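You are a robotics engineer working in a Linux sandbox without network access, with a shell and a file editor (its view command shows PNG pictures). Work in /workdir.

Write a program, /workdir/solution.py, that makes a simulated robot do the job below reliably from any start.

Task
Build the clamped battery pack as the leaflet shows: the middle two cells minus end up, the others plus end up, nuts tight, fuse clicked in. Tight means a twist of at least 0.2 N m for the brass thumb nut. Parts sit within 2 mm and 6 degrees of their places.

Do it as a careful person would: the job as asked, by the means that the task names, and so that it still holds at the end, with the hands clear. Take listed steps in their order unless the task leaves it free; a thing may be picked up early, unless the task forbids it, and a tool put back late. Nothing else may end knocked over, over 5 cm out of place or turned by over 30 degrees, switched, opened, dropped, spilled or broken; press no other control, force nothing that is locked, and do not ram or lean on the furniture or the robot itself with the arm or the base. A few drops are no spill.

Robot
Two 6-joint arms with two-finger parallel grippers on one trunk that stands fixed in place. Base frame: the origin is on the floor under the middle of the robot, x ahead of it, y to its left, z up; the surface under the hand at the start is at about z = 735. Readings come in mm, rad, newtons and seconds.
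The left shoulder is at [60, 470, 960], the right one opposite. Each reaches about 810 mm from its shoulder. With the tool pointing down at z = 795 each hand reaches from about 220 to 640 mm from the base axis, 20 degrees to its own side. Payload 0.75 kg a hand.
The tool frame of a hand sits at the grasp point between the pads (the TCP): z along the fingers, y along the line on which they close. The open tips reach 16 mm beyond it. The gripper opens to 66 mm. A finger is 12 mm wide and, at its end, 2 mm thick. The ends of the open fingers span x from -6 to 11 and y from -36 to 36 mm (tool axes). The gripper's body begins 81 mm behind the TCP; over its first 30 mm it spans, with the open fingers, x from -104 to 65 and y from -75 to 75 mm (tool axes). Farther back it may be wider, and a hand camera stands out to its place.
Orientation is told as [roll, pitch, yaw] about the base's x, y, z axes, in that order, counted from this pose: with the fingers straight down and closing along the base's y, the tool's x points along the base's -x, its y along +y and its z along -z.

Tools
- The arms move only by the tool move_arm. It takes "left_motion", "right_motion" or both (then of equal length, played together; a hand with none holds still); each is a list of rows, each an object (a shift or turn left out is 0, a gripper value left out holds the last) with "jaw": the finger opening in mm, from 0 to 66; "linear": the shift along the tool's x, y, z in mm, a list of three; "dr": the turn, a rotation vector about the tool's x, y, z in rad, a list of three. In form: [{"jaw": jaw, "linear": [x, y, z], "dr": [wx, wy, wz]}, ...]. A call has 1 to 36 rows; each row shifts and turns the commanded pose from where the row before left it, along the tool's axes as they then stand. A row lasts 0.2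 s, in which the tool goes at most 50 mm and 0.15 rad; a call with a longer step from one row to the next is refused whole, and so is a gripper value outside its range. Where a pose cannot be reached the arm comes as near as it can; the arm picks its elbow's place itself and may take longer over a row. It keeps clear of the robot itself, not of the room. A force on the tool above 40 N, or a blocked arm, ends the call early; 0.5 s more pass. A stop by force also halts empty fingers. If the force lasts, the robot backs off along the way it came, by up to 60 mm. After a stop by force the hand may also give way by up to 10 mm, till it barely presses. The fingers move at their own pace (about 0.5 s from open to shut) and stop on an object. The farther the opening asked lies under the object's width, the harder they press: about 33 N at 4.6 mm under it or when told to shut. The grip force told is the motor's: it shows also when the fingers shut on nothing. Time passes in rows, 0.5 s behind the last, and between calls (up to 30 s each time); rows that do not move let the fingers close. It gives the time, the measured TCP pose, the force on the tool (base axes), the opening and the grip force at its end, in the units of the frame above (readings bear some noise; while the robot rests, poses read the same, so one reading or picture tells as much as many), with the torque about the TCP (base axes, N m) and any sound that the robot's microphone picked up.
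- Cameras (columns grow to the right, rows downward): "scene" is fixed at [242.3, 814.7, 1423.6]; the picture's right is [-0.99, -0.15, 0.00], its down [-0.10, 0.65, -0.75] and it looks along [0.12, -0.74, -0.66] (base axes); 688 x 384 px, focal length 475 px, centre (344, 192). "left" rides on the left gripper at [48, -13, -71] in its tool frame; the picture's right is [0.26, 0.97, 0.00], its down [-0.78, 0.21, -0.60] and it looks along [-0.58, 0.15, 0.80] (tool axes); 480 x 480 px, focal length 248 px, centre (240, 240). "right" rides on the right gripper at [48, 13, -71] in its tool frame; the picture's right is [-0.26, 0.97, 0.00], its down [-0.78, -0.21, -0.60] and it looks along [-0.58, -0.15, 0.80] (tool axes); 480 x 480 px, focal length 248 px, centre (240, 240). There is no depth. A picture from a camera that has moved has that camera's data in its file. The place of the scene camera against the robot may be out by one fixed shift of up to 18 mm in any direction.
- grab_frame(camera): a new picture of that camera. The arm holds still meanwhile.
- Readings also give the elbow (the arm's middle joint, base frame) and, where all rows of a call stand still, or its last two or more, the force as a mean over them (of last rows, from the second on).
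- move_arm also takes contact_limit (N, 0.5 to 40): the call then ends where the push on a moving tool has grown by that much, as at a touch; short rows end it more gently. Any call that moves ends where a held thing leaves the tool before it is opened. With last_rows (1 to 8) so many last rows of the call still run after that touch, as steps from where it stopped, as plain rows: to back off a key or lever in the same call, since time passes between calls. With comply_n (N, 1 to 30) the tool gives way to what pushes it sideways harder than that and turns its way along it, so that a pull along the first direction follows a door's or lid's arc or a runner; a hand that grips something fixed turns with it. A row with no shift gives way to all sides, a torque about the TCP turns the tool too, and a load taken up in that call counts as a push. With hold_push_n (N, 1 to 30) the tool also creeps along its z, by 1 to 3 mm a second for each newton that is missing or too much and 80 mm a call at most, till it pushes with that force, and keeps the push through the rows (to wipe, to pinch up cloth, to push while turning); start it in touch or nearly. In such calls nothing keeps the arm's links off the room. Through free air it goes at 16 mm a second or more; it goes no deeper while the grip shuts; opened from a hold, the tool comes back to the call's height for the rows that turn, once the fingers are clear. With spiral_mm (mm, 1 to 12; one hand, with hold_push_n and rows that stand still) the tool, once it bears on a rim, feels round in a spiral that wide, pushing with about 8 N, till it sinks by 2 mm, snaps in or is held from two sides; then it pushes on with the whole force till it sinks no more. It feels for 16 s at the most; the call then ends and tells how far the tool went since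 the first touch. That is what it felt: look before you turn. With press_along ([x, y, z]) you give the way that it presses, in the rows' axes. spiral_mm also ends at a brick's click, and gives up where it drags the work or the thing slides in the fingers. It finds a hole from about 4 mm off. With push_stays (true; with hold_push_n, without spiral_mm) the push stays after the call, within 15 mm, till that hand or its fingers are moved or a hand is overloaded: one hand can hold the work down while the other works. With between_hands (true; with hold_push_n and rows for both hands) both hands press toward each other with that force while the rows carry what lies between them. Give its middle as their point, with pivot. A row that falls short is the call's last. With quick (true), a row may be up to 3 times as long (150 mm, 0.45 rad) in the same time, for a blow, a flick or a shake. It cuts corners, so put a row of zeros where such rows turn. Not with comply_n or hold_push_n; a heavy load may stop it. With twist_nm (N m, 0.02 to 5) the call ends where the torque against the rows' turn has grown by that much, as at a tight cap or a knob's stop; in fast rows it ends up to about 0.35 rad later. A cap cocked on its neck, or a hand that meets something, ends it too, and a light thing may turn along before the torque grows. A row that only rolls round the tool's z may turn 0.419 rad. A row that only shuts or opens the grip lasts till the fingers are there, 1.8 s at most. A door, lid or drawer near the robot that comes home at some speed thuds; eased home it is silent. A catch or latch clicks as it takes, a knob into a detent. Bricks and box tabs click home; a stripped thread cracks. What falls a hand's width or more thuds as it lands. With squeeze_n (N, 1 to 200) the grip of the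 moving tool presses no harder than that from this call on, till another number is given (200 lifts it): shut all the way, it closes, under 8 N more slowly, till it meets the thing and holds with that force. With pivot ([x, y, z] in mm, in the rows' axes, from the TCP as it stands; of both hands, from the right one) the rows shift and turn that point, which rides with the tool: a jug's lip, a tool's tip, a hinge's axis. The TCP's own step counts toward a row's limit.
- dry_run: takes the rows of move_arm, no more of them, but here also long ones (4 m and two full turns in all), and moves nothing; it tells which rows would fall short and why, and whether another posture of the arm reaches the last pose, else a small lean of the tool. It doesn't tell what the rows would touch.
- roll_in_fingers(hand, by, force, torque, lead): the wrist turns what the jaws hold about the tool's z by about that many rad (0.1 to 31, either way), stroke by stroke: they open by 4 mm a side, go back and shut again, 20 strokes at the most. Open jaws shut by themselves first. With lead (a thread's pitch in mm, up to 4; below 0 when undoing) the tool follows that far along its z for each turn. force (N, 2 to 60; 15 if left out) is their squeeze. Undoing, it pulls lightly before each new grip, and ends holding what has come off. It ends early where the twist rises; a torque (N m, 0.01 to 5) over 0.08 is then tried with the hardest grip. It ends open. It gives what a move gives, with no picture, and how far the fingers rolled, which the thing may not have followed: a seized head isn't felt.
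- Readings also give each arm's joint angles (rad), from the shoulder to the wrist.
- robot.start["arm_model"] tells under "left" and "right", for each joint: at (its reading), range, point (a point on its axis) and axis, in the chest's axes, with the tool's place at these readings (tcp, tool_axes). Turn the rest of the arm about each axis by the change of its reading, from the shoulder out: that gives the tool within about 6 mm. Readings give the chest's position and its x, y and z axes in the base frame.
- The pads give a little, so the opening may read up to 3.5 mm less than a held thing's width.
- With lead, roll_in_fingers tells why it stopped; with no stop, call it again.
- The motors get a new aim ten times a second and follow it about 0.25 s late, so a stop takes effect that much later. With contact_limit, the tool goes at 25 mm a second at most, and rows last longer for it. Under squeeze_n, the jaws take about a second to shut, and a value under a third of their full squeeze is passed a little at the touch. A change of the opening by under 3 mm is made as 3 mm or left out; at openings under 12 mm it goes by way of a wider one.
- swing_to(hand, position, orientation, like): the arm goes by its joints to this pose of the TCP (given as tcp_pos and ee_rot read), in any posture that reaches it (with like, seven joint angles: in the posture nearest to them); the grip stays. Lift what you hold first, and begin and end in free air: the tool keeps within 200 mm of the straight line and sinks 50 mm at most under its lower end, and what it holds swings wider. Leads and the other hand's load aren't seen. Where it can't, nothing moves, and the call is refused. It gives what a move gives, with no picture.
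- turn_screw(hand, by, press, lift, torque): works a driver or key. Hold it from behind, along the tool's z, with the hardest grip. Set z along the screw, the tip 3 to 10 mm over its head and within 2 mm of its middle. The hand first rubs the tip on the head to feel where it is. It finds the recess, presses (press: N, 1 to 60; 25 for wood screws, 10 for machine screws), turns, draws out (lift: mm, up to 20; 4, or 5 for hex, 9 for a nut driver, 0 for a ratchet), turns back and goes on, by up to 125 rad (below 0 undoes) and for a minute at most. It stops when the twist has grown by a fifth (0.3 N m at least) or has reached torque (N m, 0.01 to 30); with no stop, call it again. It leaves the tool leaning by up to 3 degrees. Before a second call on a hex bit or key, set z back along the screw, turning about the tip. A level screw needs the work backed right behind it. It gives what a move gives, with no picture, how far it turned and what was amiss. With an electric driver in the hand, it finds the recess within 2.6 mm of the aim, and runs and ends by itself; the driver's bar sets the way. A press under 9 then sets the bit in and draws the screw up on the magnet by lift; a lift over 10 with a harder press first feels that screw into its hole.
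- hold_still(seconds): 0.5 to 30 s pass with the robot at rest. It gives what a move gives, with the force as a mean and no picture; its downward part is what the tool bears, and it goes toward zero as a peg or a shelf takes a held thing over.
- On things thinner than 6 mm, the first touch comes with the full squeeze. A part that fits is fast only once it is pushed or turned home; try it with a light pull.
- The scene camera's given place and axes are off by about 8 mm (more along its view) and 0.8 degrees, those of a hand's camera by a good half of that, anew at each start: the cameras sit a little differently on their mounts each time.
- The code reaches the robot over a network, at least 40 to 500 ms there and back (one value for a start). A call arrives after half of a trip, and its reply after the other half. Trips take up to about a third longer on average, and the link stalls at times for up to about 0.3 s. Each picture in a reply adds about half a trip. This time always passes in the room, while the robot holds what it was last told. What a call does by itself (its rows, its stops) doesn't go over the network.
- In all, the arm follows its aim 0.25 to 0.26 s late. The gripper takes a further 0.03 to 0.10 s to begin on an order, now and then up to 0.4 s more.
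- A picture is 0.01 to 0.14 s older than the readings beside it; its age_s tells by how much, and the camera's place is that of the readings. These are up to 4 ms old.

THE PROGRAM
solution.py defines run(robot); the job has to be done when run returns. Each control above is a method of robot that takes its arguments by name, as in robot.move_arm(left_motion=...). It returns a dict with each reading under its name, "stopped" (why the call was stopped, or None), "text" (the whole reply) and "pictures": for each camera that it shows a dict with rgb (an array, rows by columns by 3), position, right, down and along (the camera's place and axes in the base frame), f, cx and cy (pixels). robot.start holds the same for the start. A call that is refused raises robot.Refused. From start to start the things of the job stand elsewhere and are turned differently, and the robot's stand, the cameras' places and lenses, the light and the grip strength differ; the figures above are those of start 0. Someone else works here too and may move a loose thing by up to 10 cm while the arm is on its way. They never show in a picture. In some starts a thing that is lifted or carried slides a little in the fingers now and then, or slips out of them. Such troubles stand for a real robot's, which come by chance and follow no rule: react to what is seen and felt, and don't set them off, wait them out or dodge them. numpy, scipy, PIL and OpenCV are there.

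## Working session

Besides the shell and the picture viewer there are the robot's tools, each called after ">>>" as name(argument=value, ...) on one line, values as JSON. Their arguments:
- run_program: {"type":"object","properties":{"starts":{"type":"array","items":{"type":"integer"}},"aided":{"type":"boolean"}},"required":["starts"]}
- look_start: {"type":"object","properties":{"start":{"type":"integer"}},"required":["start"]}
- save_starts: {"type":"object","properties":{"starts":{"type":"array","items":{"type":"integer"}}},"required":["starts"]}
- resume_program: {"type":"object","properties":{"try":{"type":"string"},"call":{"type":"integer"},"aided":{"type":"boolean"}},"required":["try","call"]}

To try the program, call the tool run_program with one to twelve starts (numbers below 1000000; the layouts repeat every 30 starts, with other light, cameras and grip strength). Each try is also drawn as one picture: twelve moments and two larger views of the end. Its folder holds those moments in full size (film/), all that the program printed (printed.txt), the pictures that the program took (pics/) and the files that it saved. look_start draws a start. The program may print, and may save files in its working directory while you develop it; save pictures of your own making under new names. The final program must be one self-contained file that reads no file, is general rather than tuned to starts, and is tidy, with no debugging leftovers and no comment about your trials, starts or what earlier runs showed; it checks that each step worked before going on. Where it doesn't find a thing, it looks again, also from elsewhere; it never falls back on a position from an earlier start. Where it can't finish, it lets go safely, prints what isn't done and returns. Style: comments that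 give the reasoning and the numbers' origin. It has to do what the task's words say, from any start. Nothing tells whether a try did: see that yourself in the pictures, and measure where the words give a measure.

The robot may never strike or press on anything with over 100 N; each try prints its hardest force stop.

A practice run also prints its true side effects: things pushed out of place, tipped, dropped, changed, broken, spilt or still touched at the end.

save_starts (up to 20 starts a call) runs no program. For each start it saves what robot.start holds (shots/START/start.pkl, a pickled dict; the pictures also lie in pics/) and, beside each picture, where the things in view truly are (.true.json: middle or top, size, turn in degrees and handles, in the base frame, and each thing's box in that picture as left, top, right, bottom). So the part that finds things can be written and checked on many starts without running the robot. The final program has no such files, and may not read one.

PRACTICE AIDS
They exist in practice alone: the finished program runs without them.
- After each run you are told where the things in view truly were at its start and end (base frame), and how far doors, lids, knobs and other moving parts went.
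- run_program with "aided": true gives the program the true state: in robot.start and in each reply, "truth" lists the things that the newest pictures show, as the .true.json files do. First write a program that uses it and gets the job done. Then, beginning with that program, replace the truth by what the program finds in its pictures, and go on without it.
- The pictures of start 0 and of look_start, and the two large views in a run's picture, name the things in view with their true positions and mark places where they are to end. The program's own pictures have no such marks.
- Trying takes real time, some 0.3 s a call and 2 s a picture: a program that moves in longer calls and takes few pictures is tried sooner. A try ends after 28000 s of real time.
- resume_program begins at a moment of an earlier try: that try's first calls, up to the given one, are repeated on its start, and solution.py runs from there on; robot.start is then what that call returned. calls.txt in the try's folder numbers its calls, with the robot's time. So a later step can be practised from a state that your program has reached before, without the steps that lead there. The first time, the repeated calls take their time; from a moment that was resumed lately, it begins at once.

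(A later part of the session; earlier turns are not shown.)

View /workdir/v/a.png

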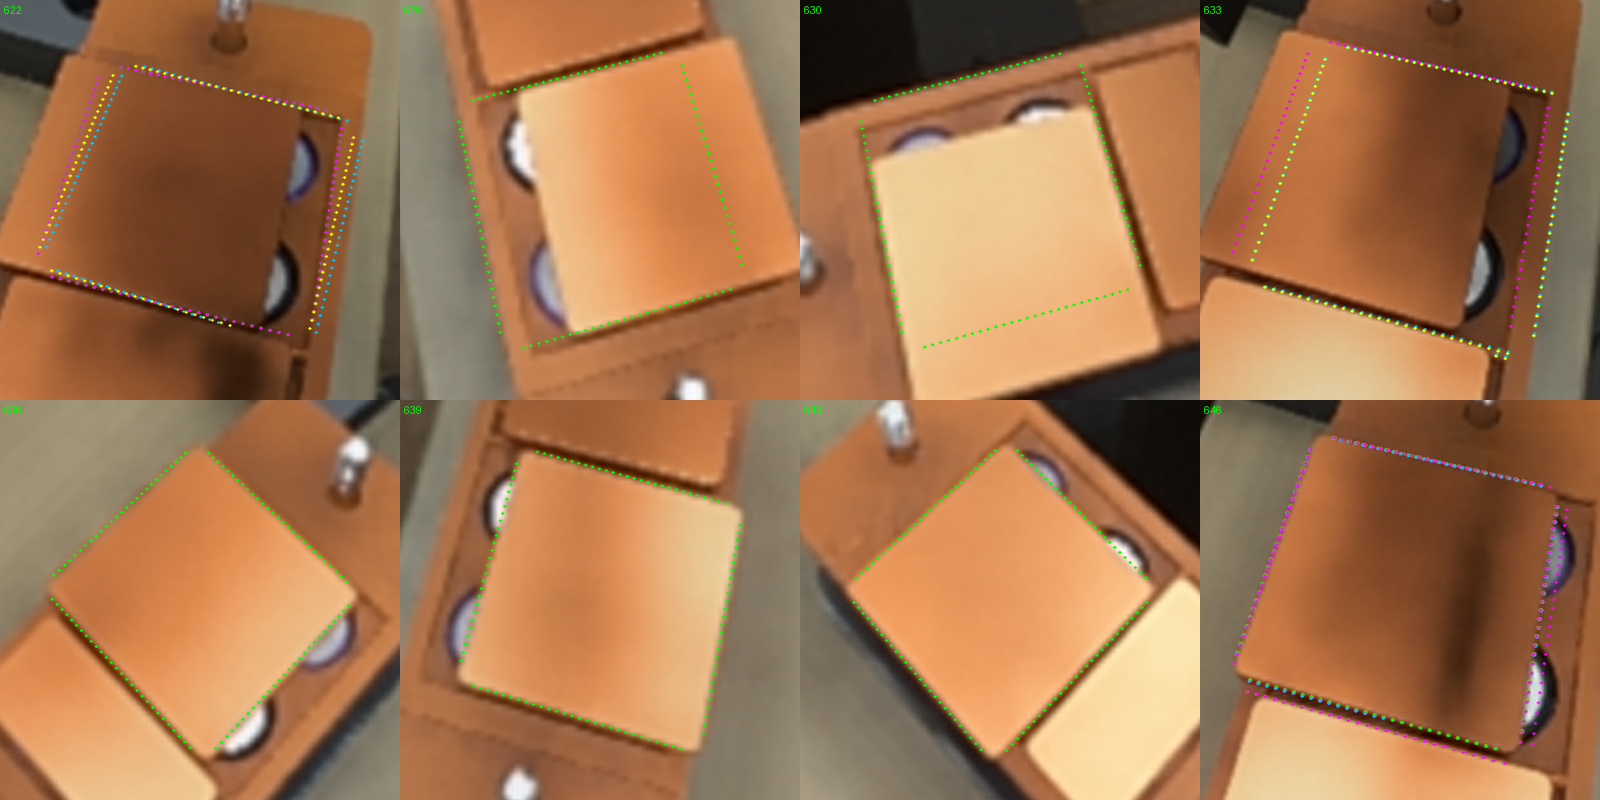

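```bash
cd /workdir && ls && wc -l src/* && sed -n 1,280p src/g_steps.py
```

```text
an.py
build.py
cal010.pkl
chk.py
ck.py
col.pkl
dev.json
dev0.py
e1.py
e10.py
e11.py
e12.py
e13.py
e14.py
e2.py
e3.py
e4.py
e5.py
e6.py
e7.py
e8.py
e9.py
ed.py
fits006.pkl
fits007.pkl
fits009.pkl
fr.py
head.py
kin0.py
lay.py
lg.py
lib.py
lq.py
m1.py
m10.py
m11.py
m12.py
m13.py
m14.py
m15.py
m16.py
m17.py
m18.py
m19.py
m2.py
m20.py
m21.py
m22.py
m23.py
m24.py
m25.py
m26.py
m27.py
m28.py
m29.py
m3.py
m30.py
m31.py
m32.py
m33.py
m34.py
m35.py
m36.py
m37.py
m38.py
m39.py
m4.py
m40.py
m41.py
m42.py
m43.py
m44.py
m45.py
m46.py
m47.py
m48.py
m49.py
m5.py
m50.py
m51.py
m52.py
m53.py
m54.py
m55.py
m56.py
m57.py
m58.py
m59.py
m6.py
m60.py
m61.py
m62.py
m63.py
m64.py
m65.py
m7.py
m8.py
m9.py
mont.py
mounts010.pkl
p_body.py
p_dev.py
p_exp.py
p_exp_nut1.py
p_fuse.py
p_pulse.py
p_round.py
p_survey.py
pics
plot.py
rec.py
rp.py
runs
sc.py
sh.py
shots
slips.py
solution.py
src
src_bak1
src_bak2
src_bak3
src_bak4
src_bak5
start0
t1.py
t2.py
t3.py
t4.py
t5.py
t6.py
t7.py
t8.py
tcp.py
tr.py
tri.py
tw.sh
v
vis0.py
vw.py
    83 src/a_geom.py
   259 src/b_arm.py
   265 src/c_shapes.py
   370 src/d_vision.py
   225 src/e_world.py
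   399 src/f_plan.py
   727 src/g_steps.py
  2328 total


# ---------------------------------------------------------------------------
# The job.
# ---------------------------------------------------------------------------
class Task:
    """One part to build in: its seat in the pack, and the height of the rim or the rods' tips that it has to pass."""

    def __init__(self, words, shape, seat, rim):
        self.words, self.shape, self.seat = words, shape, seat
        self.drop = {NARROW: 7, WIDE: 7, CELL: 6}.get(shape, 0)     # the fingers have no room to take it any lower
        self.on_rods = shape in (*SLABS, SLEEVE, NUT)
        bottom = carry(seat, shape.skin)[:, 2].min()
        self.gate = rim - bottom                                    # so high over its seat it must be lined up
        self.rise = max(self.gate + 32, ROD_TOP + 22 - bottom)      # from here up it is clear of the pack

    def takes(self, thing):
        """Whether this loose thing will do.  A cell is not turned over: two of the six stand minus end up."""
        return thing.shape is self.shape and thing.seat is None and thing.pose[2, 2] * self.seat[2, 2] > -0.5


CLAMPED = 91.0     # the top of the terminal plate, which the nuts bear on
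THREAD = 6.0       # a nut slips onto its rod till it is so far over that
LEAD = 1.0         # and then goes down by this much a turn
LEAST_TWIST = 0.25      # N m: the 0.2 that the task asks, and 0.05 that the wrist's own friction adds to the reading
TWIST = 0.30            # a reading scatters by 0.03, so two are wanted this high; the pads slip at 0.3 to 0.4
STROKE = 5.15      # the roll of the wrist in one stroke, well within its range
# The leaflet's steps.  Each seat's height is the sum of the parts under it.
TASKS = [
    Task('narrow plate into the base', NARROW, flat(-24, 0, 10), 12),
    Task('wide plate into the base', WIDE, flat(12, 0, 10), 12),
    Task('lower frame', LOWER, flat(0, 0, 14), ROD_TOP),
    *(Task('cell, minus end up', CELL, flat(x, y, 14) @ END_OVER_END, 26) for x, y in SLOTS if x == 0),
    *(Task('cell, plus end up', CELL, flat(x, y, 14), 26) for x, y in SLOTS if x != 0),
    *(Task('sleeve', SLEEVE, flat(x, 0, 26), ROD_TOP) for x in (-ROD_X, ROD_X)),
    Task('upper frame', UPPER, flat(0, 0, 72), ROD_TOP),
    Task('wide plate into the upper frame', WIDE, flat(-12, 0, 79), 81),
    Task('narrow plate into the upper frame', NARROW, flat(24, 0, 79), 81),
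    Task('terminal plate', TERMINAL, flat(0, 0, 83), ROD_TOP),
    *(Task('nut', NUT, flat(x, 0, CLAMPED + THREAD), ROD_TOP) for x in (-ROD_X, ROD_X)),
    Task('fuse', FUSE, flat(0, 0, 92), 102),
]
# How far a thing may sit from where it is believed to in the fingers: along x, along z, and turned about y.
AS_TAKEN = (1.7, 0.7, 0.015)       # it still stands at its known height
UNMOVED = (0.3, 0.5, 0.01)
AS_CARRIED = (0.3, 3.3, 0.09)      # it can have slid down or tipped
AFTER_A_SLIP = (2.5, 4.1, 0.15)
# Where a part that does not go in is tried next: again at the middle, then on two rings round it.
SEARCH = [(0, 0), (0, 0), *circle(0.9)[::3], *circle(1.7)[1::2]]


def looking(x, y, z, yaw, lean):
    """Hand pose whose camera looks toward `yaw`, with the fingers leaning that way; angles in degrees."""
    return pose((x, y, z), rot(Z * yaw * DEG) @ rot(-Y * lean * DEG) @ POINT_DOWN)


PARKED = {'left': looking(310, 470, 980, 0, -10), 'right': looking(310, -470, 980, 0, -10)}
# These cover the bench from two sides at least, and vary every joint for the sake of the calibration.
SURVEY = {'left': [(300, 400, 950, 0, -10), (470, 380, 940, -10, -10), (440, 150, 940, -25, -8), (290, 130, 950, -20, -10),
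                   (380, 90, 930, 50, -5), (400, 250, 930, -110, 0), (520, 120, 930, -50, 12)],
          'right': [(300, -260, 950, 0, -10), (420, -100, 940, 20, 0), (290, -40, 950, 15, -8), (340, -40, 930, 95, 0),
                    (370, 40, 920, 60, 18), (480, -30, 920, 45, 18), (400, -100, 920, -45, 0)]}


class Job:
    def __init__(self, robot):
        self.robot = robot
        self.arms = [Arm(robot, 'left'), Arm(robot, 'right')]
        self.world = World(self.arms)
        self.built = []          # the things in the pack, from the base up
        self.pack = None         # the pack's pose
        self.done = {}           # for each task that is done, its thing
        self.tight = False       # whether both nuts are

    # ----- moving and looking -----

    def look(self, arm):
        if arm.held:
            arm.held.pose = arm.hand @ arm.held.grip
        return View(self.robot.grab_frame(camera=arm.side)['pictures'][arm.side], arm)

    def travel(self, arm, hand, jaw=None):
        """Go to a pose by a clear way, with the other arm parked unless it holds the pack down."""
        for other in self.arms:
            if other is not arm and other.bend > 0 and norm((other.hand - PARKED[other.side])[:3, 3]) > 40:
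                other.follow(route(self.world, other, PARKED[other.side]))
        if jaw is not None and abs(jaw - arm.jaw) < 1:
            jaw = None
        arm.command = None       # over thousands of rows the summed command drifts, so it is set anew
        if not arm.follow(route(self.world, arm, hand), jaw=jaw):
            raise Trouble(f'the {arm.side} arm was stopped on its way')

    def survey(self):
        """Learn where the cameras and the hands truly are, and find all the parts."""
        world, views = self.world, []
        for arm in self.arms:
            arm.jump(arm.joints_for(PARKED[arm.side]))
        for arm in self.arms:
            self.travel(arm, looking(*SURVEY[arm.side][0]))
            fingers = []
            for jaw in (20, 35, 50):
                arm.grip(jaw)
                fingers.append(self.look(arm))
            arm.mount = find_mount(fingers, arm.sign)
            own = []
            for place in SURVEY[arm.side]:
                self.travel(arm, looking(*place), WIDEST)
                own.append(self.look(arm))
            arm.wood = find_wood(own)
            views += own
        world.find_bearings(views)
        for shape in COUNTS:
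            world.discover(shape, views)
            if shape in (TERMINAL, CELL, FUSE):
                world.calibrate()
        world.chart(views)
        for shape in COUNTS:
            if shape in world.missing():
                self.search(shape)

    def views_of(self, point, count=2, before=None):
        """Pictures of a point from 170 mm off, from sides as different as can be had, also from a camera's `before`."""
        hands = np.array([looking(*point, *angles) @ pose((20, 0, -170)) for angles in grid(range(0, 360, 30), [0, 15, 30])])
        arm = min((arm for arm in self.arms if not arm.held), key=lambda arm: np.sort(strain(arm, hands))[4])
        costs, points = strain(arm, hands), np.vstack([self.world.solids(None), self.world.relief])
        costs += [(30 - room(arm, hand, WIDEST, points)) / 3 for hand in hands]
        sides, views = unit((hands @ arm.mount)[:, :2, 3] - point[:2]), []
        while len(views) < count and costs.min() < np.inf:
            if before is not None:
                costs += 3 * (1 + sides @ unit(before[:2, 3] - point[:2])) ** 2
            self.travel(arm, hands[costs.argmin()], WIDEST)
            views.append(self.look(arm))
            before = views[-1].camera
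        return views

    def searching(self, likely):
        """Pictures from round a likely point, then from all over the bench."""
        points = sorted(grid([340, 520], [-220, -40, 140, 320]), key=lambda point: norm(point - likely[:2]))
        return (self.views_of(np.append(point[:2], TABLE)) for point in [likely] + points)

    def search(self, shape):
        """Look until all things of a shape are known again."""
        likely = next((thing.middle for thing in self.world.all(shape)), (420, 100))       # at its fellows, or mid bench
        for views in self.searching(self.world.last_seen.get(shape, likely)):
            self.world.review(views)
            if shape not in self.world.missing():
                return
        raise Lost(f'the {shape.name} is nowhere to be seen')

    def find_pack(self):
        """Measure the pack's pose anew.  Someone may have shifted it, but is taken not to have turned it round."""
        deck, height = self.deck, self.deck.seat[2, 3]
        usual = next(stance for stance in STANCES if stance.shape is deck.shape)
        raised = Stance(deck.shape, usual.rests, [(name, z + height, *rest) for name, z, *rest in usual.pattern])
        loose = [thing for thing in self.world.things if thing.seat is None]
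        for views in self.searching(self.pack[:3, 3]):
            fits = []
            for view in views:
                for pack in [self.pack] + view.candidates(raised, loose)[:4]:
                    pack = pack @ EITHER_WAY[int(pack[:3, 0] @ self.pack[:3, 0] < 0)]
                    others = [(thing.shape, pack @ thing.seat) for thing in self.built if thing is not deck]
                    fits.append(view.sight(deck.shape, pack @ deck.seat, 10, 1.5, blockers=others))
            fit = best_of(fit for fit in fits if good(fit, 0.6, 0.25))
            # At its old place a poorer fit will do, since a fallen part may lie on it.
            if good(fit, 0.7, 0) or fit and apart(fit.pose, deck.pose) < 4:
                return self.move_pack(fit.pose @ inv(deck.seat))
        raise Trouble('the pack is nowhere to be seen')

    # ----- taking and setting down -----

    def pick(self, thing, move):
        """Take a thing as planned.  Tells whether it did; if not, what is known of the thing has changed."""
        arm, world, planned = move.arm, self.world, thing.pose
        jaw = opening(move.width + 20 * abs(move.skew), 7 if thing.shape in PLATES else PICK_PLAY)
        self.travel(arm, skewed(planned @ move.grip, move.skew) @ pose(-Z * HOVER), jaw)
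        view = self.look(arm)
        fit = world.sight(view, thing, 8, sink=1.5)
        if not good(fit, 0.7, 0.25) or abs(fit.pose[2, 3] - planned[2, 3]) > 4:
            world.forget(thing)
            world.review([view])
            return False
        thing.pose = levelled(fit.pose, planned)
        if world.orient(thing, [view]):
            return False
        if thing in world.stays and norm((thing.pose - planned)[:3, 3]) < 4:
            thing.fits.append(fit)
            world.calibrate()
        world.touch(thing)
        thing.pose = pose(fit.pose[:3, 3], levelled(fit.pose, planned)[:3, :3])
        hand = skewed(thing.pose @ move.grip, move.skew)
        if not arm.reaches(hand):
            return False
        arm.land(hand, 1.5, 0.7 if 0 < move.grip[2, 3] < 1.5 else 1.2, -hand[:3, 2] * 10)       # finer just over the bench
        if (arm.hand - hand)[2, 3] < 4:       # else a fingertip stands on the thing, and closing would drag it away
            arm.grip(0)
        if not -4.5 < arm.jaw - move.width < 2:       # the pads give by up to 3.5 mm
            arm.grip(jaw)
            arm.line(hand @ pose(-Z * HOVER))
            return False
        # Closing has centred the thing between the fingers and squared it to them.
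        off = unstep(inv(hand) @ arm.hand) * (1, 0, 1, 0, 1, 0)
        arm.held, arm.clasp, thing.grip = thing, arm.jaw, inv(move.grip @ step(off))
        thing.handled, thing.askew = True, False
        self.check_held(self.look(arm), (AS_TAKEN, AFTER_A_SLIP))
        arm.line(drawn_in(arm, pose(Z * 30) @ arm.hand))
        return True

    def check_held(self, view, doubts=(UNMOVED, AS_CARRIED, AFTER_A_SLIP)):
        """Measure anew how the thing sits in the fingers.  Tells whether the picture showed that."""
        arm, thing, best = view.arm, view.arm.held, None
        blockers = self.world.blockers(thing, thing.pose)
        for doubt in doubts:       # a farther move is believed only if it explains the picture clearly better
            fit = view.sight_held(thing.shape, thing.grip, doubt, blockers)
            least = 0.86 if thing.shape in PLATES and doubt is not doubts[0] else 0.6       # copper on copper fits many ways
            if good(fit, max(least, best.share + 0.06 if best else 0), 0.1):
                best = fit
            if good(best, 0.88, 0.1):
                break
        if best:
            thing.pose, thing.grip = best.pose, inv(arm.hand) @ best.pose
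        return best is not None

    def let_go(self, arm):
        """Open the fingers as far as the neighbours allow."""
        thing, hand = arm.held, arm.hand
        points = self.world.solids(thing)
        points = points[points[:, 2] > hand[2, 3] + 1.5]
        jaws = [opening(arm.jaw + 1.5, play) for play in (20, 14, 9, PLACE_PLAY)]
        thing.pose, thing.grip, arm.held = hand @ thing.grip, None, None
        arm.grip(next((jaw for jaw in jaws if room(arm, hand, jaw, points) > 3), jaws[-1]))

    def set_down(self, thing, move):
        """Stand the held thing on the bench, and see that it stands there."""
        arm = move.arm
        self.travel(arm, drawn_in(arm, pose(Z * 35) @ move.end @ inv(thing.grip)))
        self.check_held(self.look(arm))
        hand = move.end @ inv(thing.grip)
        hand[2, 3] += max(-2, TABLE + 1 - carry(hand, TIPS)[:, 2].min())       # fingertips pressed to the bench jam as they open
        arm.line(pose(Z * 10) @ hand)
        arm.line(hand, 3)
        arm.settle()
        self.let_go(arm)
        thing.pose = levelled(thing.pose, move.end)
        arm.line(hand @ pose(-Z * HOVER))
        fit = self.world.sight(self.look(arm), thing, 6)
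        if good(fit, 0.7, 0.25):
            thing.pose, thing.fits = levelled(fit.pose, move.end), [fit]
            self.world.stays.append(thing)
        else:
            self.world.forget(thing)

    def put_down(self, arm):
        """Stand the held thing on the nearest free spot.  If the grip allows none of its rests, let it down as it is held."""
        thing, world = arm.held, self.world
        as_held = pose(axes=(arm.hand @ thing.grip)[:3, :3])
        as_held[2, 3] = -carry(as_held, thing.shape.skin)[:, 2].min()
        for rests in (rests_on_bench(thing.shape), [as_held]):
            spots = np.vstack([world.spots(thing, rest, 16) for rest in rests])
            if thing.shape.ends == 0:
                spots = (spots[:, None] @ GRIPS[thing.shape].turns).reshape(-1, 4, 4)
            hands, points = pose(Z * 5) @ spots @ inv(thing.grip), np.vstack([world.solids(thing), world.relief])
            costs = strain(arm, hands) + norm(hands[:, :2, 3] - arm.hand[:2, 3], axis=1) / 200
            if costs.min(initial=np.inf) < np.inf:
                best = min(np.argsort(costs)[:300:3],
                           key=lambda k: costs[k] + 8 * math.exp(-room(arm, hands[k], opening(arm.jaw), points) / 8))
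                return self.set_down(thing, Move(0, arm, end=spots[best]))
        raise Trouble(f'there is no place for the {thing.shape.name}')

    # ----- the pack -----

    def move_pack(self, pack):
        self.pack = pack
        for thing in self.built:
            thing.pose = pack @ thing.seat

    @property
    def deck(self):
        """The uppermost big part in the pack, which is what shows best of it."""
        return [thing for thing in self.built if thing.shape in SLABS][-1]
```

```bash
cd /workdir && sed -n 280,720p src/g_steps.py
```

```text
    def sight_pack(self, view, on_rods, span=None):
        """Measure the pack's pose: afresh within `span` mm, or else as a small correction.  Tells whether it showed."""
        world, deck = self.world, self.deck
        blockers = world.blockers(deck, deck.pose)
        fit = None if span else view.refine(deck.shape, deck.pose, spread(0.7, (0.003, 0.003, 0.006)), blockers)
        if not good(fit, 0.75, 0.15):
            fit = best_of([fit, world.sight(view, deck, span or 4, sink=1.5)])
        if good(fit, 0, 0.3) and not good(fit, 0.7, 0):       # its place is in plain view, so it has been dragged
            farther = world.sight(view, deck, 13, sink=1.5)
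            fit = farther if good(farther, 0.8, 0.3) else fit
            if not good(fit, 0.6, 0):
                raise Trouble('the pack is not where it was')
        if not good(fit, 0.6, 0.15):
            return False
        self.move_pack(fit.pose @ inv(deck.seat))
        if on_rods and deck.shape is not BASE:      # the frames have 0.6 mm of play on the rods
            blockers = [(thing.shape, thing.pose) for thing in self.built[1:] + [view.arm.held] if thing]
            fit = view.refine(RODS, self.pack, spread((0.5, 0.5, 0.2), (0.001, 0.001, 0.008)), blockers)
            if good(fit, 0.5, 0.02):
                self.move_pack(fit.pose)
        return True

    def vantage(self, view, hand):
        """A pose near this one from which the pack shows well past the fingers and what they hold.

        The way there should lead beside the pack rather than over it, where a falling part would do harm.
        """
        arm, deck = view.arm, self.deck
        mount = inv(arm.hand) @ view.camera

        def worth(at):
            camera = inv(at @ mount)
            others = [(thing.shape, camera @ thing.pose) for thing in self.built if thing is not deck]
            others.append((arm.held.shape, inv(mount) @ arm.held.grip))
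            weights = view.outline(deck.shape, camera @ deck.pose, others)[3]
            passing = norm(np.linspace(arm.hand[:2, 3], at[:2, 3], 20) - self.pack[:2, 3], axis=1).min()
            costs = 0.5 * norm((at - hand)[:3, 3]) + 110 * math.exp(-(passing / 75) ** 4)
            return 15 * min(weights.sum(), 220) ** 0.5 - costs if arm.reaches(at, 0.02) else -np.inf

        across = range(-120, 121, 30)
        return max(pose(grid(across, across, [0])) @ hand, key=worth)

    def aim(self, arm, task):
        """See in one picture how the thing is held and where the pack stands.  Tells whether it showed both."""
        view = self.look(arm)
        return self.check_held(view) & self.sight_pack(view, task.on_rods)

    def miss(self, thing, at=None):
        """How far a thing's middle is from its seat, in the pack's axes."""
        return carry(inv(self.pack) @ (thing.pose if at is None else at), thing.shape.middle) - carry(thing.seat, thing.shape.middle)

    def build_in(self, task, thing, move):
        """Bring the held thing to its seat and let go of it there."""
        arm = move.arm
        thing.seat = pose(-Z * task.drop) @ inv(self.pack) @ move.end

        def over(height, aside=(0, 0)):
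            """The hand's pose that holds the thing so high over its seat.  A plate levels itself as it drops."""
            grip = pose(thing.grip[:3, 3], inv(move.grip)[:3, :3]) if task.shape in PLATES else thing.grip
            return self.pack @ pose((*aside, height)) @ thing.seat @ inv(grip)

        view = self.look(arm)
        seen = self.check_held(view)
        for last in (False, True):
            self.travel(arm, self.vantage(view, drawn_in(arm, over(task.rise))))
            view = self.look(arm)
            seen |= self.check_held(view)
            with contextlib.suppress(Trouble):
                if self.sight_pack(view, task.on_rods, 8):
                    break
            if last:
                raise Trouble('the pack does not show past the hand')
            self.find_pack()
        if not seen or not arm.reaches(np.array([over(0), over(task.gate + 8)]), -0.01).all():
            raise Trouble(f'the {task.shape.name} sits askew in the fingers')
        arm.line(drawn_in(arm, over(task.rise)), 15)
        arm.line(over(task.gate + 30))
        self.aim(arm, task)
        if task.shape in PLATES:       # touching the ridge with a plate would drag the light base along
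            self.line_up(arm, task, over, max(4.2, 3.8 - carry(inv(thing.grip), TIPS)[:, 2].min()))
        else:
            (self.plug if task.shape is FUSE else self.insert)(arm, task, over)
        self.let_go(arm)
        arm.line(pose(Z * 45) @ arm.hand, 6)
        views = [self.look(arm)]
        self.raise_hands()
        if task.shape in PLATES:       # only pictures from several sides tell the 2 mm between pocket and ridge
            views += self.views_of(self.pack[:3, 3] + Z * task.seat[2, 3], 2, views[0].camera)
            for other, plate in list(self.done.items()):
                if other.shape in PLATES and other.seat[2, 3] == task.seat[2, 3]:       # the fingers may have jolted its neighbour
                    self.inspect(views, other, plate)
        self.inspect(views, task, thing)

    def raise_hands(self):
        """Raise a hand that is at the pack till it and its load are clear of the rods and the fuse."""
        for arm in self.arms:
            lowest = carry(arm.hand @ arm.held.grip, arm.held.shape.skin)[:, 2].min() if arm.held else arm.hand[2, 3]
            if self.built and arm.bend > 0 and lowest < TABLE + ROD_TOP + 25 and norm((arm.hand - self.pack)[:2, 3]) < 110:
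                arm.line(drawn_in(arm, pose(Z * (TABLE + ROD_TOP + 30 - lowest)) @ arm.hand), 6)

    def offset(self, views, task, thing, span):
        """A thing's pose against its seat, from all the pictures that show it within `span` mm of that.  Else None."""
        sightings, there = [], task.shape not in PLATES
        for view in views:
            with contextlib.suppress(Trouble):       # the thing is not yet known to hide part of the pack
                self.sight_pack(view, task.on_rods, 4)
            seat = self.pack @ thing.seat
            sink, lean = (1.0, 0.02) if task.shape in PLATES else (2.5, 0.03)
            fit = view.sight(thing.shape, seat, span, sink, lean, self.world.blockers(thing, seat))
            if good(fit, 0.6, 0.2):
                sightings.append((fit, inv(view.camera) @ seat))
                there = there or view.copper(thing.shape, fit.pose) > 0.3       # glare can spoil any one picture
        if not (sightings and there):
            return None
        misfit = lambda six: np.concatenate([six / (span, span, 2.5, 0.03, 0.03, 0.1)]
                                            + [fit.misfit(seat @ step(six)) for fit, seat in sightings])
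        off, slope = jacobian(misfit, np.zeros(6))
        return step(-np.linalg.lstsq(slope, off, rcond=None)[0])

    def inspect(self, views, task, thing, span=3):
        """See whether a thing is in its seat.  If so, its task is done and it is part of the pack from now on."""
        off = self.offset(views, task, thing, span)
        self.built = [other for other in self.built if other is not thing]
        self.world.things = self.world.others(thing) + [thing]
        self.done.pop(task, None)
        seat = self.pack @ thing.seat
        if off is None:
            seated = False
        elif task.shape in PLATES:       # a pocket has 1 mm of play; a plate beyond that has an edge up on the ridge
            moves = carry(off, thing.shape.hulls[0]) - thing.shape.hulls[0]
            seated = np.abs(moves[:, :2]).max() < (1.0 if moves[:, 2].max() > 1.3 else 1.8)
        else:                 # one picture tells the height to a few mm; a part that is hung up stands at its gate
            seated = norm(self.miss(thing, seat @ off) / (3, 3, np.clip(task.gate / 2, 4, 6))) < 1
        if seated:
            self.done[task] = thing
            self.built.append(thing)
            self.move_pack(self.pack)
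        elif off is not None and task.shape in PLATES:
            thing.pose, thing.seat = levelled(seat @ off, pose(Z * 2) @ seat), None
        else:
            thing.pose = seat
            self.world.forget(thing)

    def line_up(self, arm, task, over, height):
        """Hold the thing so high over its seat, and land anew till a picture shows it there to half a mm or so."""
        drift = np.zeros(2)       # the hand shifts a little as it settles, much the same way each time
        for count, allowed in enumerate(np.geomspace(0.45, 1.1, 14)):
            arm.land(over(height, -drift), allowed, 1.3, tries=6)
            arm.settle()
            seen = self.aim(arm, task) or count > 2
            miss = self.miss(arm.held)[:2]
            if seen and np.abs(miss).max() < allowed:
                return
            drift += np.clip(miss, -2, 2) / (count + 2.5)
        raise Trouble(f'the {task.shape.name} cannot be held still over its seat')

    def insert(self, arm, task, over):
        """Lower the held thing into its hole or over the rods.  Where it is stopped, lift it and try beside."""
        for aside in SEARCH:
            arm.land(over(task.gate + 3, aside), 0.7, 2)
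            if self.sink(arm, task, lambda height: over(height, aside)):
                return
            arm.line(over(task.gate + 8), 6)
            self.aim(arm, task)
        raise Trouble(f'the {task.shape.name} does not go in')

    def plug(self, arm, task, over):
        """Set the fuse's blades into the slot and push, harder each time, till its latch is heard."""
        miss = lambda: self.miss(arm.held, arm.hand @ arm.held.grip)
        for aside in SEARCH:
            arm.line(over(task.gate + 8), 6)
            self.aim(arm, task)
            arm.land(over(task.gate + 3, aside), 0.5, 1.5, tries=7)
            arm.heard = ''
            arm.line(over(5, aside), 3)
            arm.push(arm.joints, -Z * 5)
            home = arm.joints_for(pose(-Z * miss()[2]) @ arm.hand)
            for force in (3, 10, 17, 24):       # push fits take 24 N at most
                # In the slot the blades meet their clips 6.5 mm over the seat; on its rim, at 10, a push would slide them off.
                if 'snap' in arm.heard or miss()[2] > 8.3 or norm(miss()[:2] - aside) > 2.2:
                    break
                arm.push(home, -Z * force)
            arm.settle()
            if 'snap' in arm.heard or 'click' in arm.heard:
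                return
            self.aim(arm, task)
            if norm(miss() / (3, 3, 2)) < 1:       # home unheard: lifting it would lift the pack
                return
        raise Trouble('the fuse does not click in')

    def sink(self, arm, task, over):
        """Go down to the seat in stages, so that a jam builds up no more than about 15 N.  Tells whether it got there."""
        levels = np.linspace(max(task.gate - 4.5, 0), task.drop - 1, int((task.gate - task.drop) / 9) + 2)
        for level in levels:
            arm.line(over(level), 3.5)
            short = (arm.hand - over(max(level, 0)))[2, 3]
            # The arm bends under a load, so its readings show only part of the way that it falls short.
            if short + max(arm.force[2] - 4, 0) / 3 * (level > 2) > (3 if level in levels[[0, -1]] else 4.5):
                return False
            if level == levels[0] and task.shape in SLABS:       # stopped on one rod only, it tips in the fingers
                self.check_held(self.look(arm))
                if angle_between(arm.held.pose[:3, 2], self.pack[:3, 2]) > 3 * DEG:
                    return False
        return True

    def free_hands(self):
        """After any trouble: get the hands clear and empty, and learn where the pack now is."""
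        for arm in self.arms:
            if arm.held and not arm.holds():
                arm.held.pose = arm.hand @ arm.held.grip
                self.world.forget(arm.held)
                arm.held = None
        self.raise_hands()
        for arm in self.arms:
            if arm.held:
                arm.held.seat = None
                self.put_down(arm)
        if self.built:
            self.find_pack()

    def recover(self, trouble):
        for _ in range(4):
            print(f'Trouble: {trouble}.')
            try:
                return self.free_hands()
            except Trouble as further:
                trouble = further
        raise trouble

    def attempt(self, thing, move, task=None):
        """Take a thing, and either build it in for a task or set it down elsewhere."""
        try:
            if self.pick(thing, move):
                self.build_in(task, thing, move) if task else self.set_down(thing, move)
        except Trouble as trouble:
            if not move.arm.held and thing not in self.built:
                self.world.forget(thing)
            self.recover(trouble)

    def advance(self, task):
        """Make one try at a task, or look for its part."""
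        if task.shape not in self.world.missing():
            thing, move, final = plan_task(self.world, self.pack, task)
            if thing:
                return self.attempt(thing, move, task if final else None)
            for thing in filter(task.takes, self.world.things):
                if self.tight and self.shift_pack(task_costs(self.world, thing, task)):
                    return
                self.world.forget(thing)       # it may have been mistaken, so it is looked for anew
            raise Trouble(f'no hand can take the {task.shape.name}')
        if norm((self.world.last_seen.get(task.shape, Z) - self.pack[:3, 3])[:2]) < 90:
            thing = Thing(task.shape, self.pack @ task.seat)       # it may be in its seat after all
            thing.seat = task.seat.copy()
            views = self.views_of(self.pack[:3, 3] + Z * task.seat[2, 3], 3)
            self.inspect(views, task, thing, 10 if task.shape in PLATES else 3)
        if task.shape in self.world.missing():
            self.search(task.shape)

    def do(self, tasks):
        """Work till these tasks are done, always at the first that is not."""
        tries = dict.fromkeys(tasks, 0)
        while task := next((task for task in tasks if task not in self.done), None):
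            tries[task] += 1
            if tries[task] > 12:
                raise Trouble(f'the {task.shape.name} could not be built in')
            try:
                self.advance(task)
            except Trouble as trouble:
                tries[task] += 4 * isinstance(trouble, Lost)
                self.recover(trouble)

    def place_base(self):
        """Bring the base to where both hands can work on it, after clearing that site."""
        world, site = self.world, None
        for _ in range(12):
            for shape in world.missing():
                self.search(shape)
            if site is None:
                site = plan_site(world, TASKS)
            thing, move = plan_setup(world, site, TASKS)
            if not thing:
                world.touch(base := world.all(BASE)[0])
                base.seat, self.built, self.pack = pose(), [base], base.pose
                return
            if move.arm:
                self.attempt(thing, move)
            else:       # something has been moved meanwhile
                site = None
        raise Trouble('the base could not be moved within reach')

    # ----- the nuts -----

    def stroke(self, arm, nut, angle, push, piece):
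        """Turn a nut by one stroke of the wrist, as Arm.twist does, or till it is tight."""

        def tight(twist):
            nut.twists = sorted(nut.twists + [twist])[-2:]
            return nut.twists[0] >= TWIST

        def wound_up(height):
            """The hand so high over its grip on the nut's rim, with the wrist rolled back."""
            at, grip = pose(Z * (height + 4)) @ nut.pose, GRIPS[NUT].hands[0, 0]
            return at @ flat(0, 0, 0, STROKE / 2 - arm.sign * arm.joints_for(at @ grip)[5]) @ grip

        if norm((arm.hand - wound_up(0))[:3, 3]) < 15:       # it is there from the last stroke
            arm.roll(arm.sign * arm.joints[5] - STROKE / 2)
        else:
            self.raise_hands()
            self.travel(arm, wound_up(HOVER), opening(NUT_WIDTH))
        if not self.sight_pack(self.look(arm), False, 6):
            raise Trouble('the pack is not where it was')
        if norm((arm.hand - wound_up(0))[:3, 3] / (1.2, 1.2, 2)) > 1:
            arm.land(wound_up(0), 0.7, 1.2)
        arm.grip(0)
        if abs(arm.jaw - NUT_WIDTH + 1) > 3:
            raise Trouble('the fingers have missed the nut')
        turned = arm.twist(angle, push, piece, tight)
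        nut.seat[2, 3] = max(nut.seat[2, 3] - LEAD * turned / (2 * math.pi), CLAMPED)
        self.move_pack(self.pack)
        arm.grip(opening(NUT_WIDTH))

    def run_down(self, nut):
        """Spin a nut down till it nearly bears.  A push of 10 N keeps the pack still under so little twist."""
        arm = min(self.arms, key=lambda arm: norm(nut.middle - shoulder(arm.sign)))
        for _ in range(12):
            angle = (nut.seat[2, 3] - CLAMPED - 0.3) / LEAD * 2 * math.pi
            if angle > 1:
                self.stroke(arm, nut, min(angle, STROKE), 10, STROKE)

    def shift_pack(self, costs_at):
        """Try to carry the clamped pack to where the next step costs clearly less.  Tells whether there is such a site."""
        self.raise_hands()
        pack = Thing(PACK, self.pack)
        pack.handled, move = True, plan_shift(self.world, pack, costs_at)
        if not move.arm or costs_at(move.end[None]) + 2.5 > costs_at(self.pack[None]):
            return False
        try:
            if self.pick(pack, move):
                self.set_down(pack, move)
        finally:
            self.move_pack(levelled(move.arm.hand @ pack.grip if move.arm.held else pack.pose, self.pack))
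        if pack not in self.world.stays:
            self.find_pack()
        return True

    def hold_down(self, arm, nut, other):
        """Press on a nut with shut fingers, leaning back so far that the other hand can spin over the other nut."""
        arm.grip(0)
        arm.bend = -1
        hands = np.array([looking(*carry(nut.pose, Z * 18.5), yaw, 66) for yaw in range(0, 360, 5)])       # a tip's corner on it
        gaps = np.array([norm((carry(hand, HAND_CORNERS * (1, arm.sign, 1)) - other.middle)[:, :2], axis=1).min() for hand in hands])
        costs = strain(arm, hands) + (np.maximum(150 - gaps, 0) / 6) ** 2       # a spinning hand sweeps a radius of 112 mm
        hand = hands[(costs + np.minimum(strain(arm, pose(Z * 90) @ hands), 20)).argmin()]
        if costs.min() < np.inf:
            arm.jump(arm.joints_for(pose(Z * 90) @ hand))
        if norm((arm.hand - hand)[:2, 3]) > 25 or arm.joints[4] > 0:
            raise Trouble(f'the {arm.side} hand cannot get to the pack')
        arm.land(pose(Z * 12) @ hand, 1.5, 4)
        arm.line(pose(Z * (hand[2, 3] - 2 - arm.hand[2, 3])) @ arm.hand, 3)
        for _ in range(2):       # the links bend under the first push, which takes some of it off
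            arm.push(arm.joints, -Z * 14)

    def let_up(self, arm):
        """Take the hand that holds the pack down away."""
        if arm.joints[4] < 0:
            arm.line(pose(Z * 90) @ arm.hand)
        arm.bend = 1
        arm.jump(arm.joints_for(PARKED[arm.side]))

    def tighten(self, nut, other):
        """Tighten a nut, while the other hand keeps the pack from turning along."""
        x, last = nut.seat[0, 3], other.twists[0] >= LEAST_TWIST
        for _ in range(3):
            if awkwardness(self.pack, x) < 1 or not self.shift_pack(lambda sites: nut_costs(sites, x, last)):
                break
        holder, arm = sorted(self.arms, key=lambda arm: arm.sign * (nut.middle - other.middle)[1])
        self.raise_hands()
        self.travel(holder, PARKED[holder.side])
        try:
            self.hold_down(holder, other, nut)
            nut.twists = [0, 0]
            for _ in range(5):
                self.stroke(arm, nut, STROKE, 4, 0.26)       # once it bears, its twist grows by 0.13 N m in such a piece
                if nut.twists[0] >= TWIST:
                    return
            if nut.twists[0] < LEAST_TWIST:
                raise Trouble('a nut does not get tight')
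        finally:
            arm.grip(opening(NUT_WIDTH))
            self.raise_hands()
            self.let_up(holder)

    def clamp(self):
        """Run both nuts down before either is tightened, so that the terminal plate stays level."""
        nuts = [thing for thing in self.built if thing.shape is NUT]
        one, other = sorted(nuts, key=lambda nut: awkwardness(self.pack, nut.seat[0, 3]))
        for action, *arguments in ((self.run_down, one), (self.run_down, other), (self.tighten, one, other), (self.tighten, other, one)):
            for last in (False, False, True):
                try:
                    action(*arguments)
                    break
                except Trouble as trouble:
                    for arm in self.arms:
                        if not arm.held:
                            arm.grip(opening(NUT_WIDTH, 20))
                    self.recover(trouble)
                    if last:
                        raise
        self.tight = True

    # ----- the whole job -----

    def work(self):
        self.survey()
        self.place_base()
        self.do(TASKS[:-1])
        self.clamp()
        self.do(TASKS)

    def withdraw(self):
        """Leave nothing in the fingers, and take the hands away."""
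        try:
            if any(arm.held for arm in self.arms):
                self.free_hands()
        finally:
            for arm in self.arms:
                if arm.held:       # no place could be reached, so it is let down where it is, till it touches
                    lowest = carry(arm.hand @ arm.held.grip, arm.held.shape.skin)[:, 2].min()
                    with contextlib.suppress(Trouble):
                        arm.line(pose(Z * (TABLE + 2 - lowest)) @ arm.hand, 4, contact_limit=10)
                    self.let_go(arm)
                    arm.line(drawn_in(arm, pose(Z * 60) @ arm.hand))
            self.raise_hands()
            for arm in self.arms:
                if arm.mount is not None:
                    self.travel(arm, PARKED[arm.side])


def run(robot):
    job = Job(robot)
```

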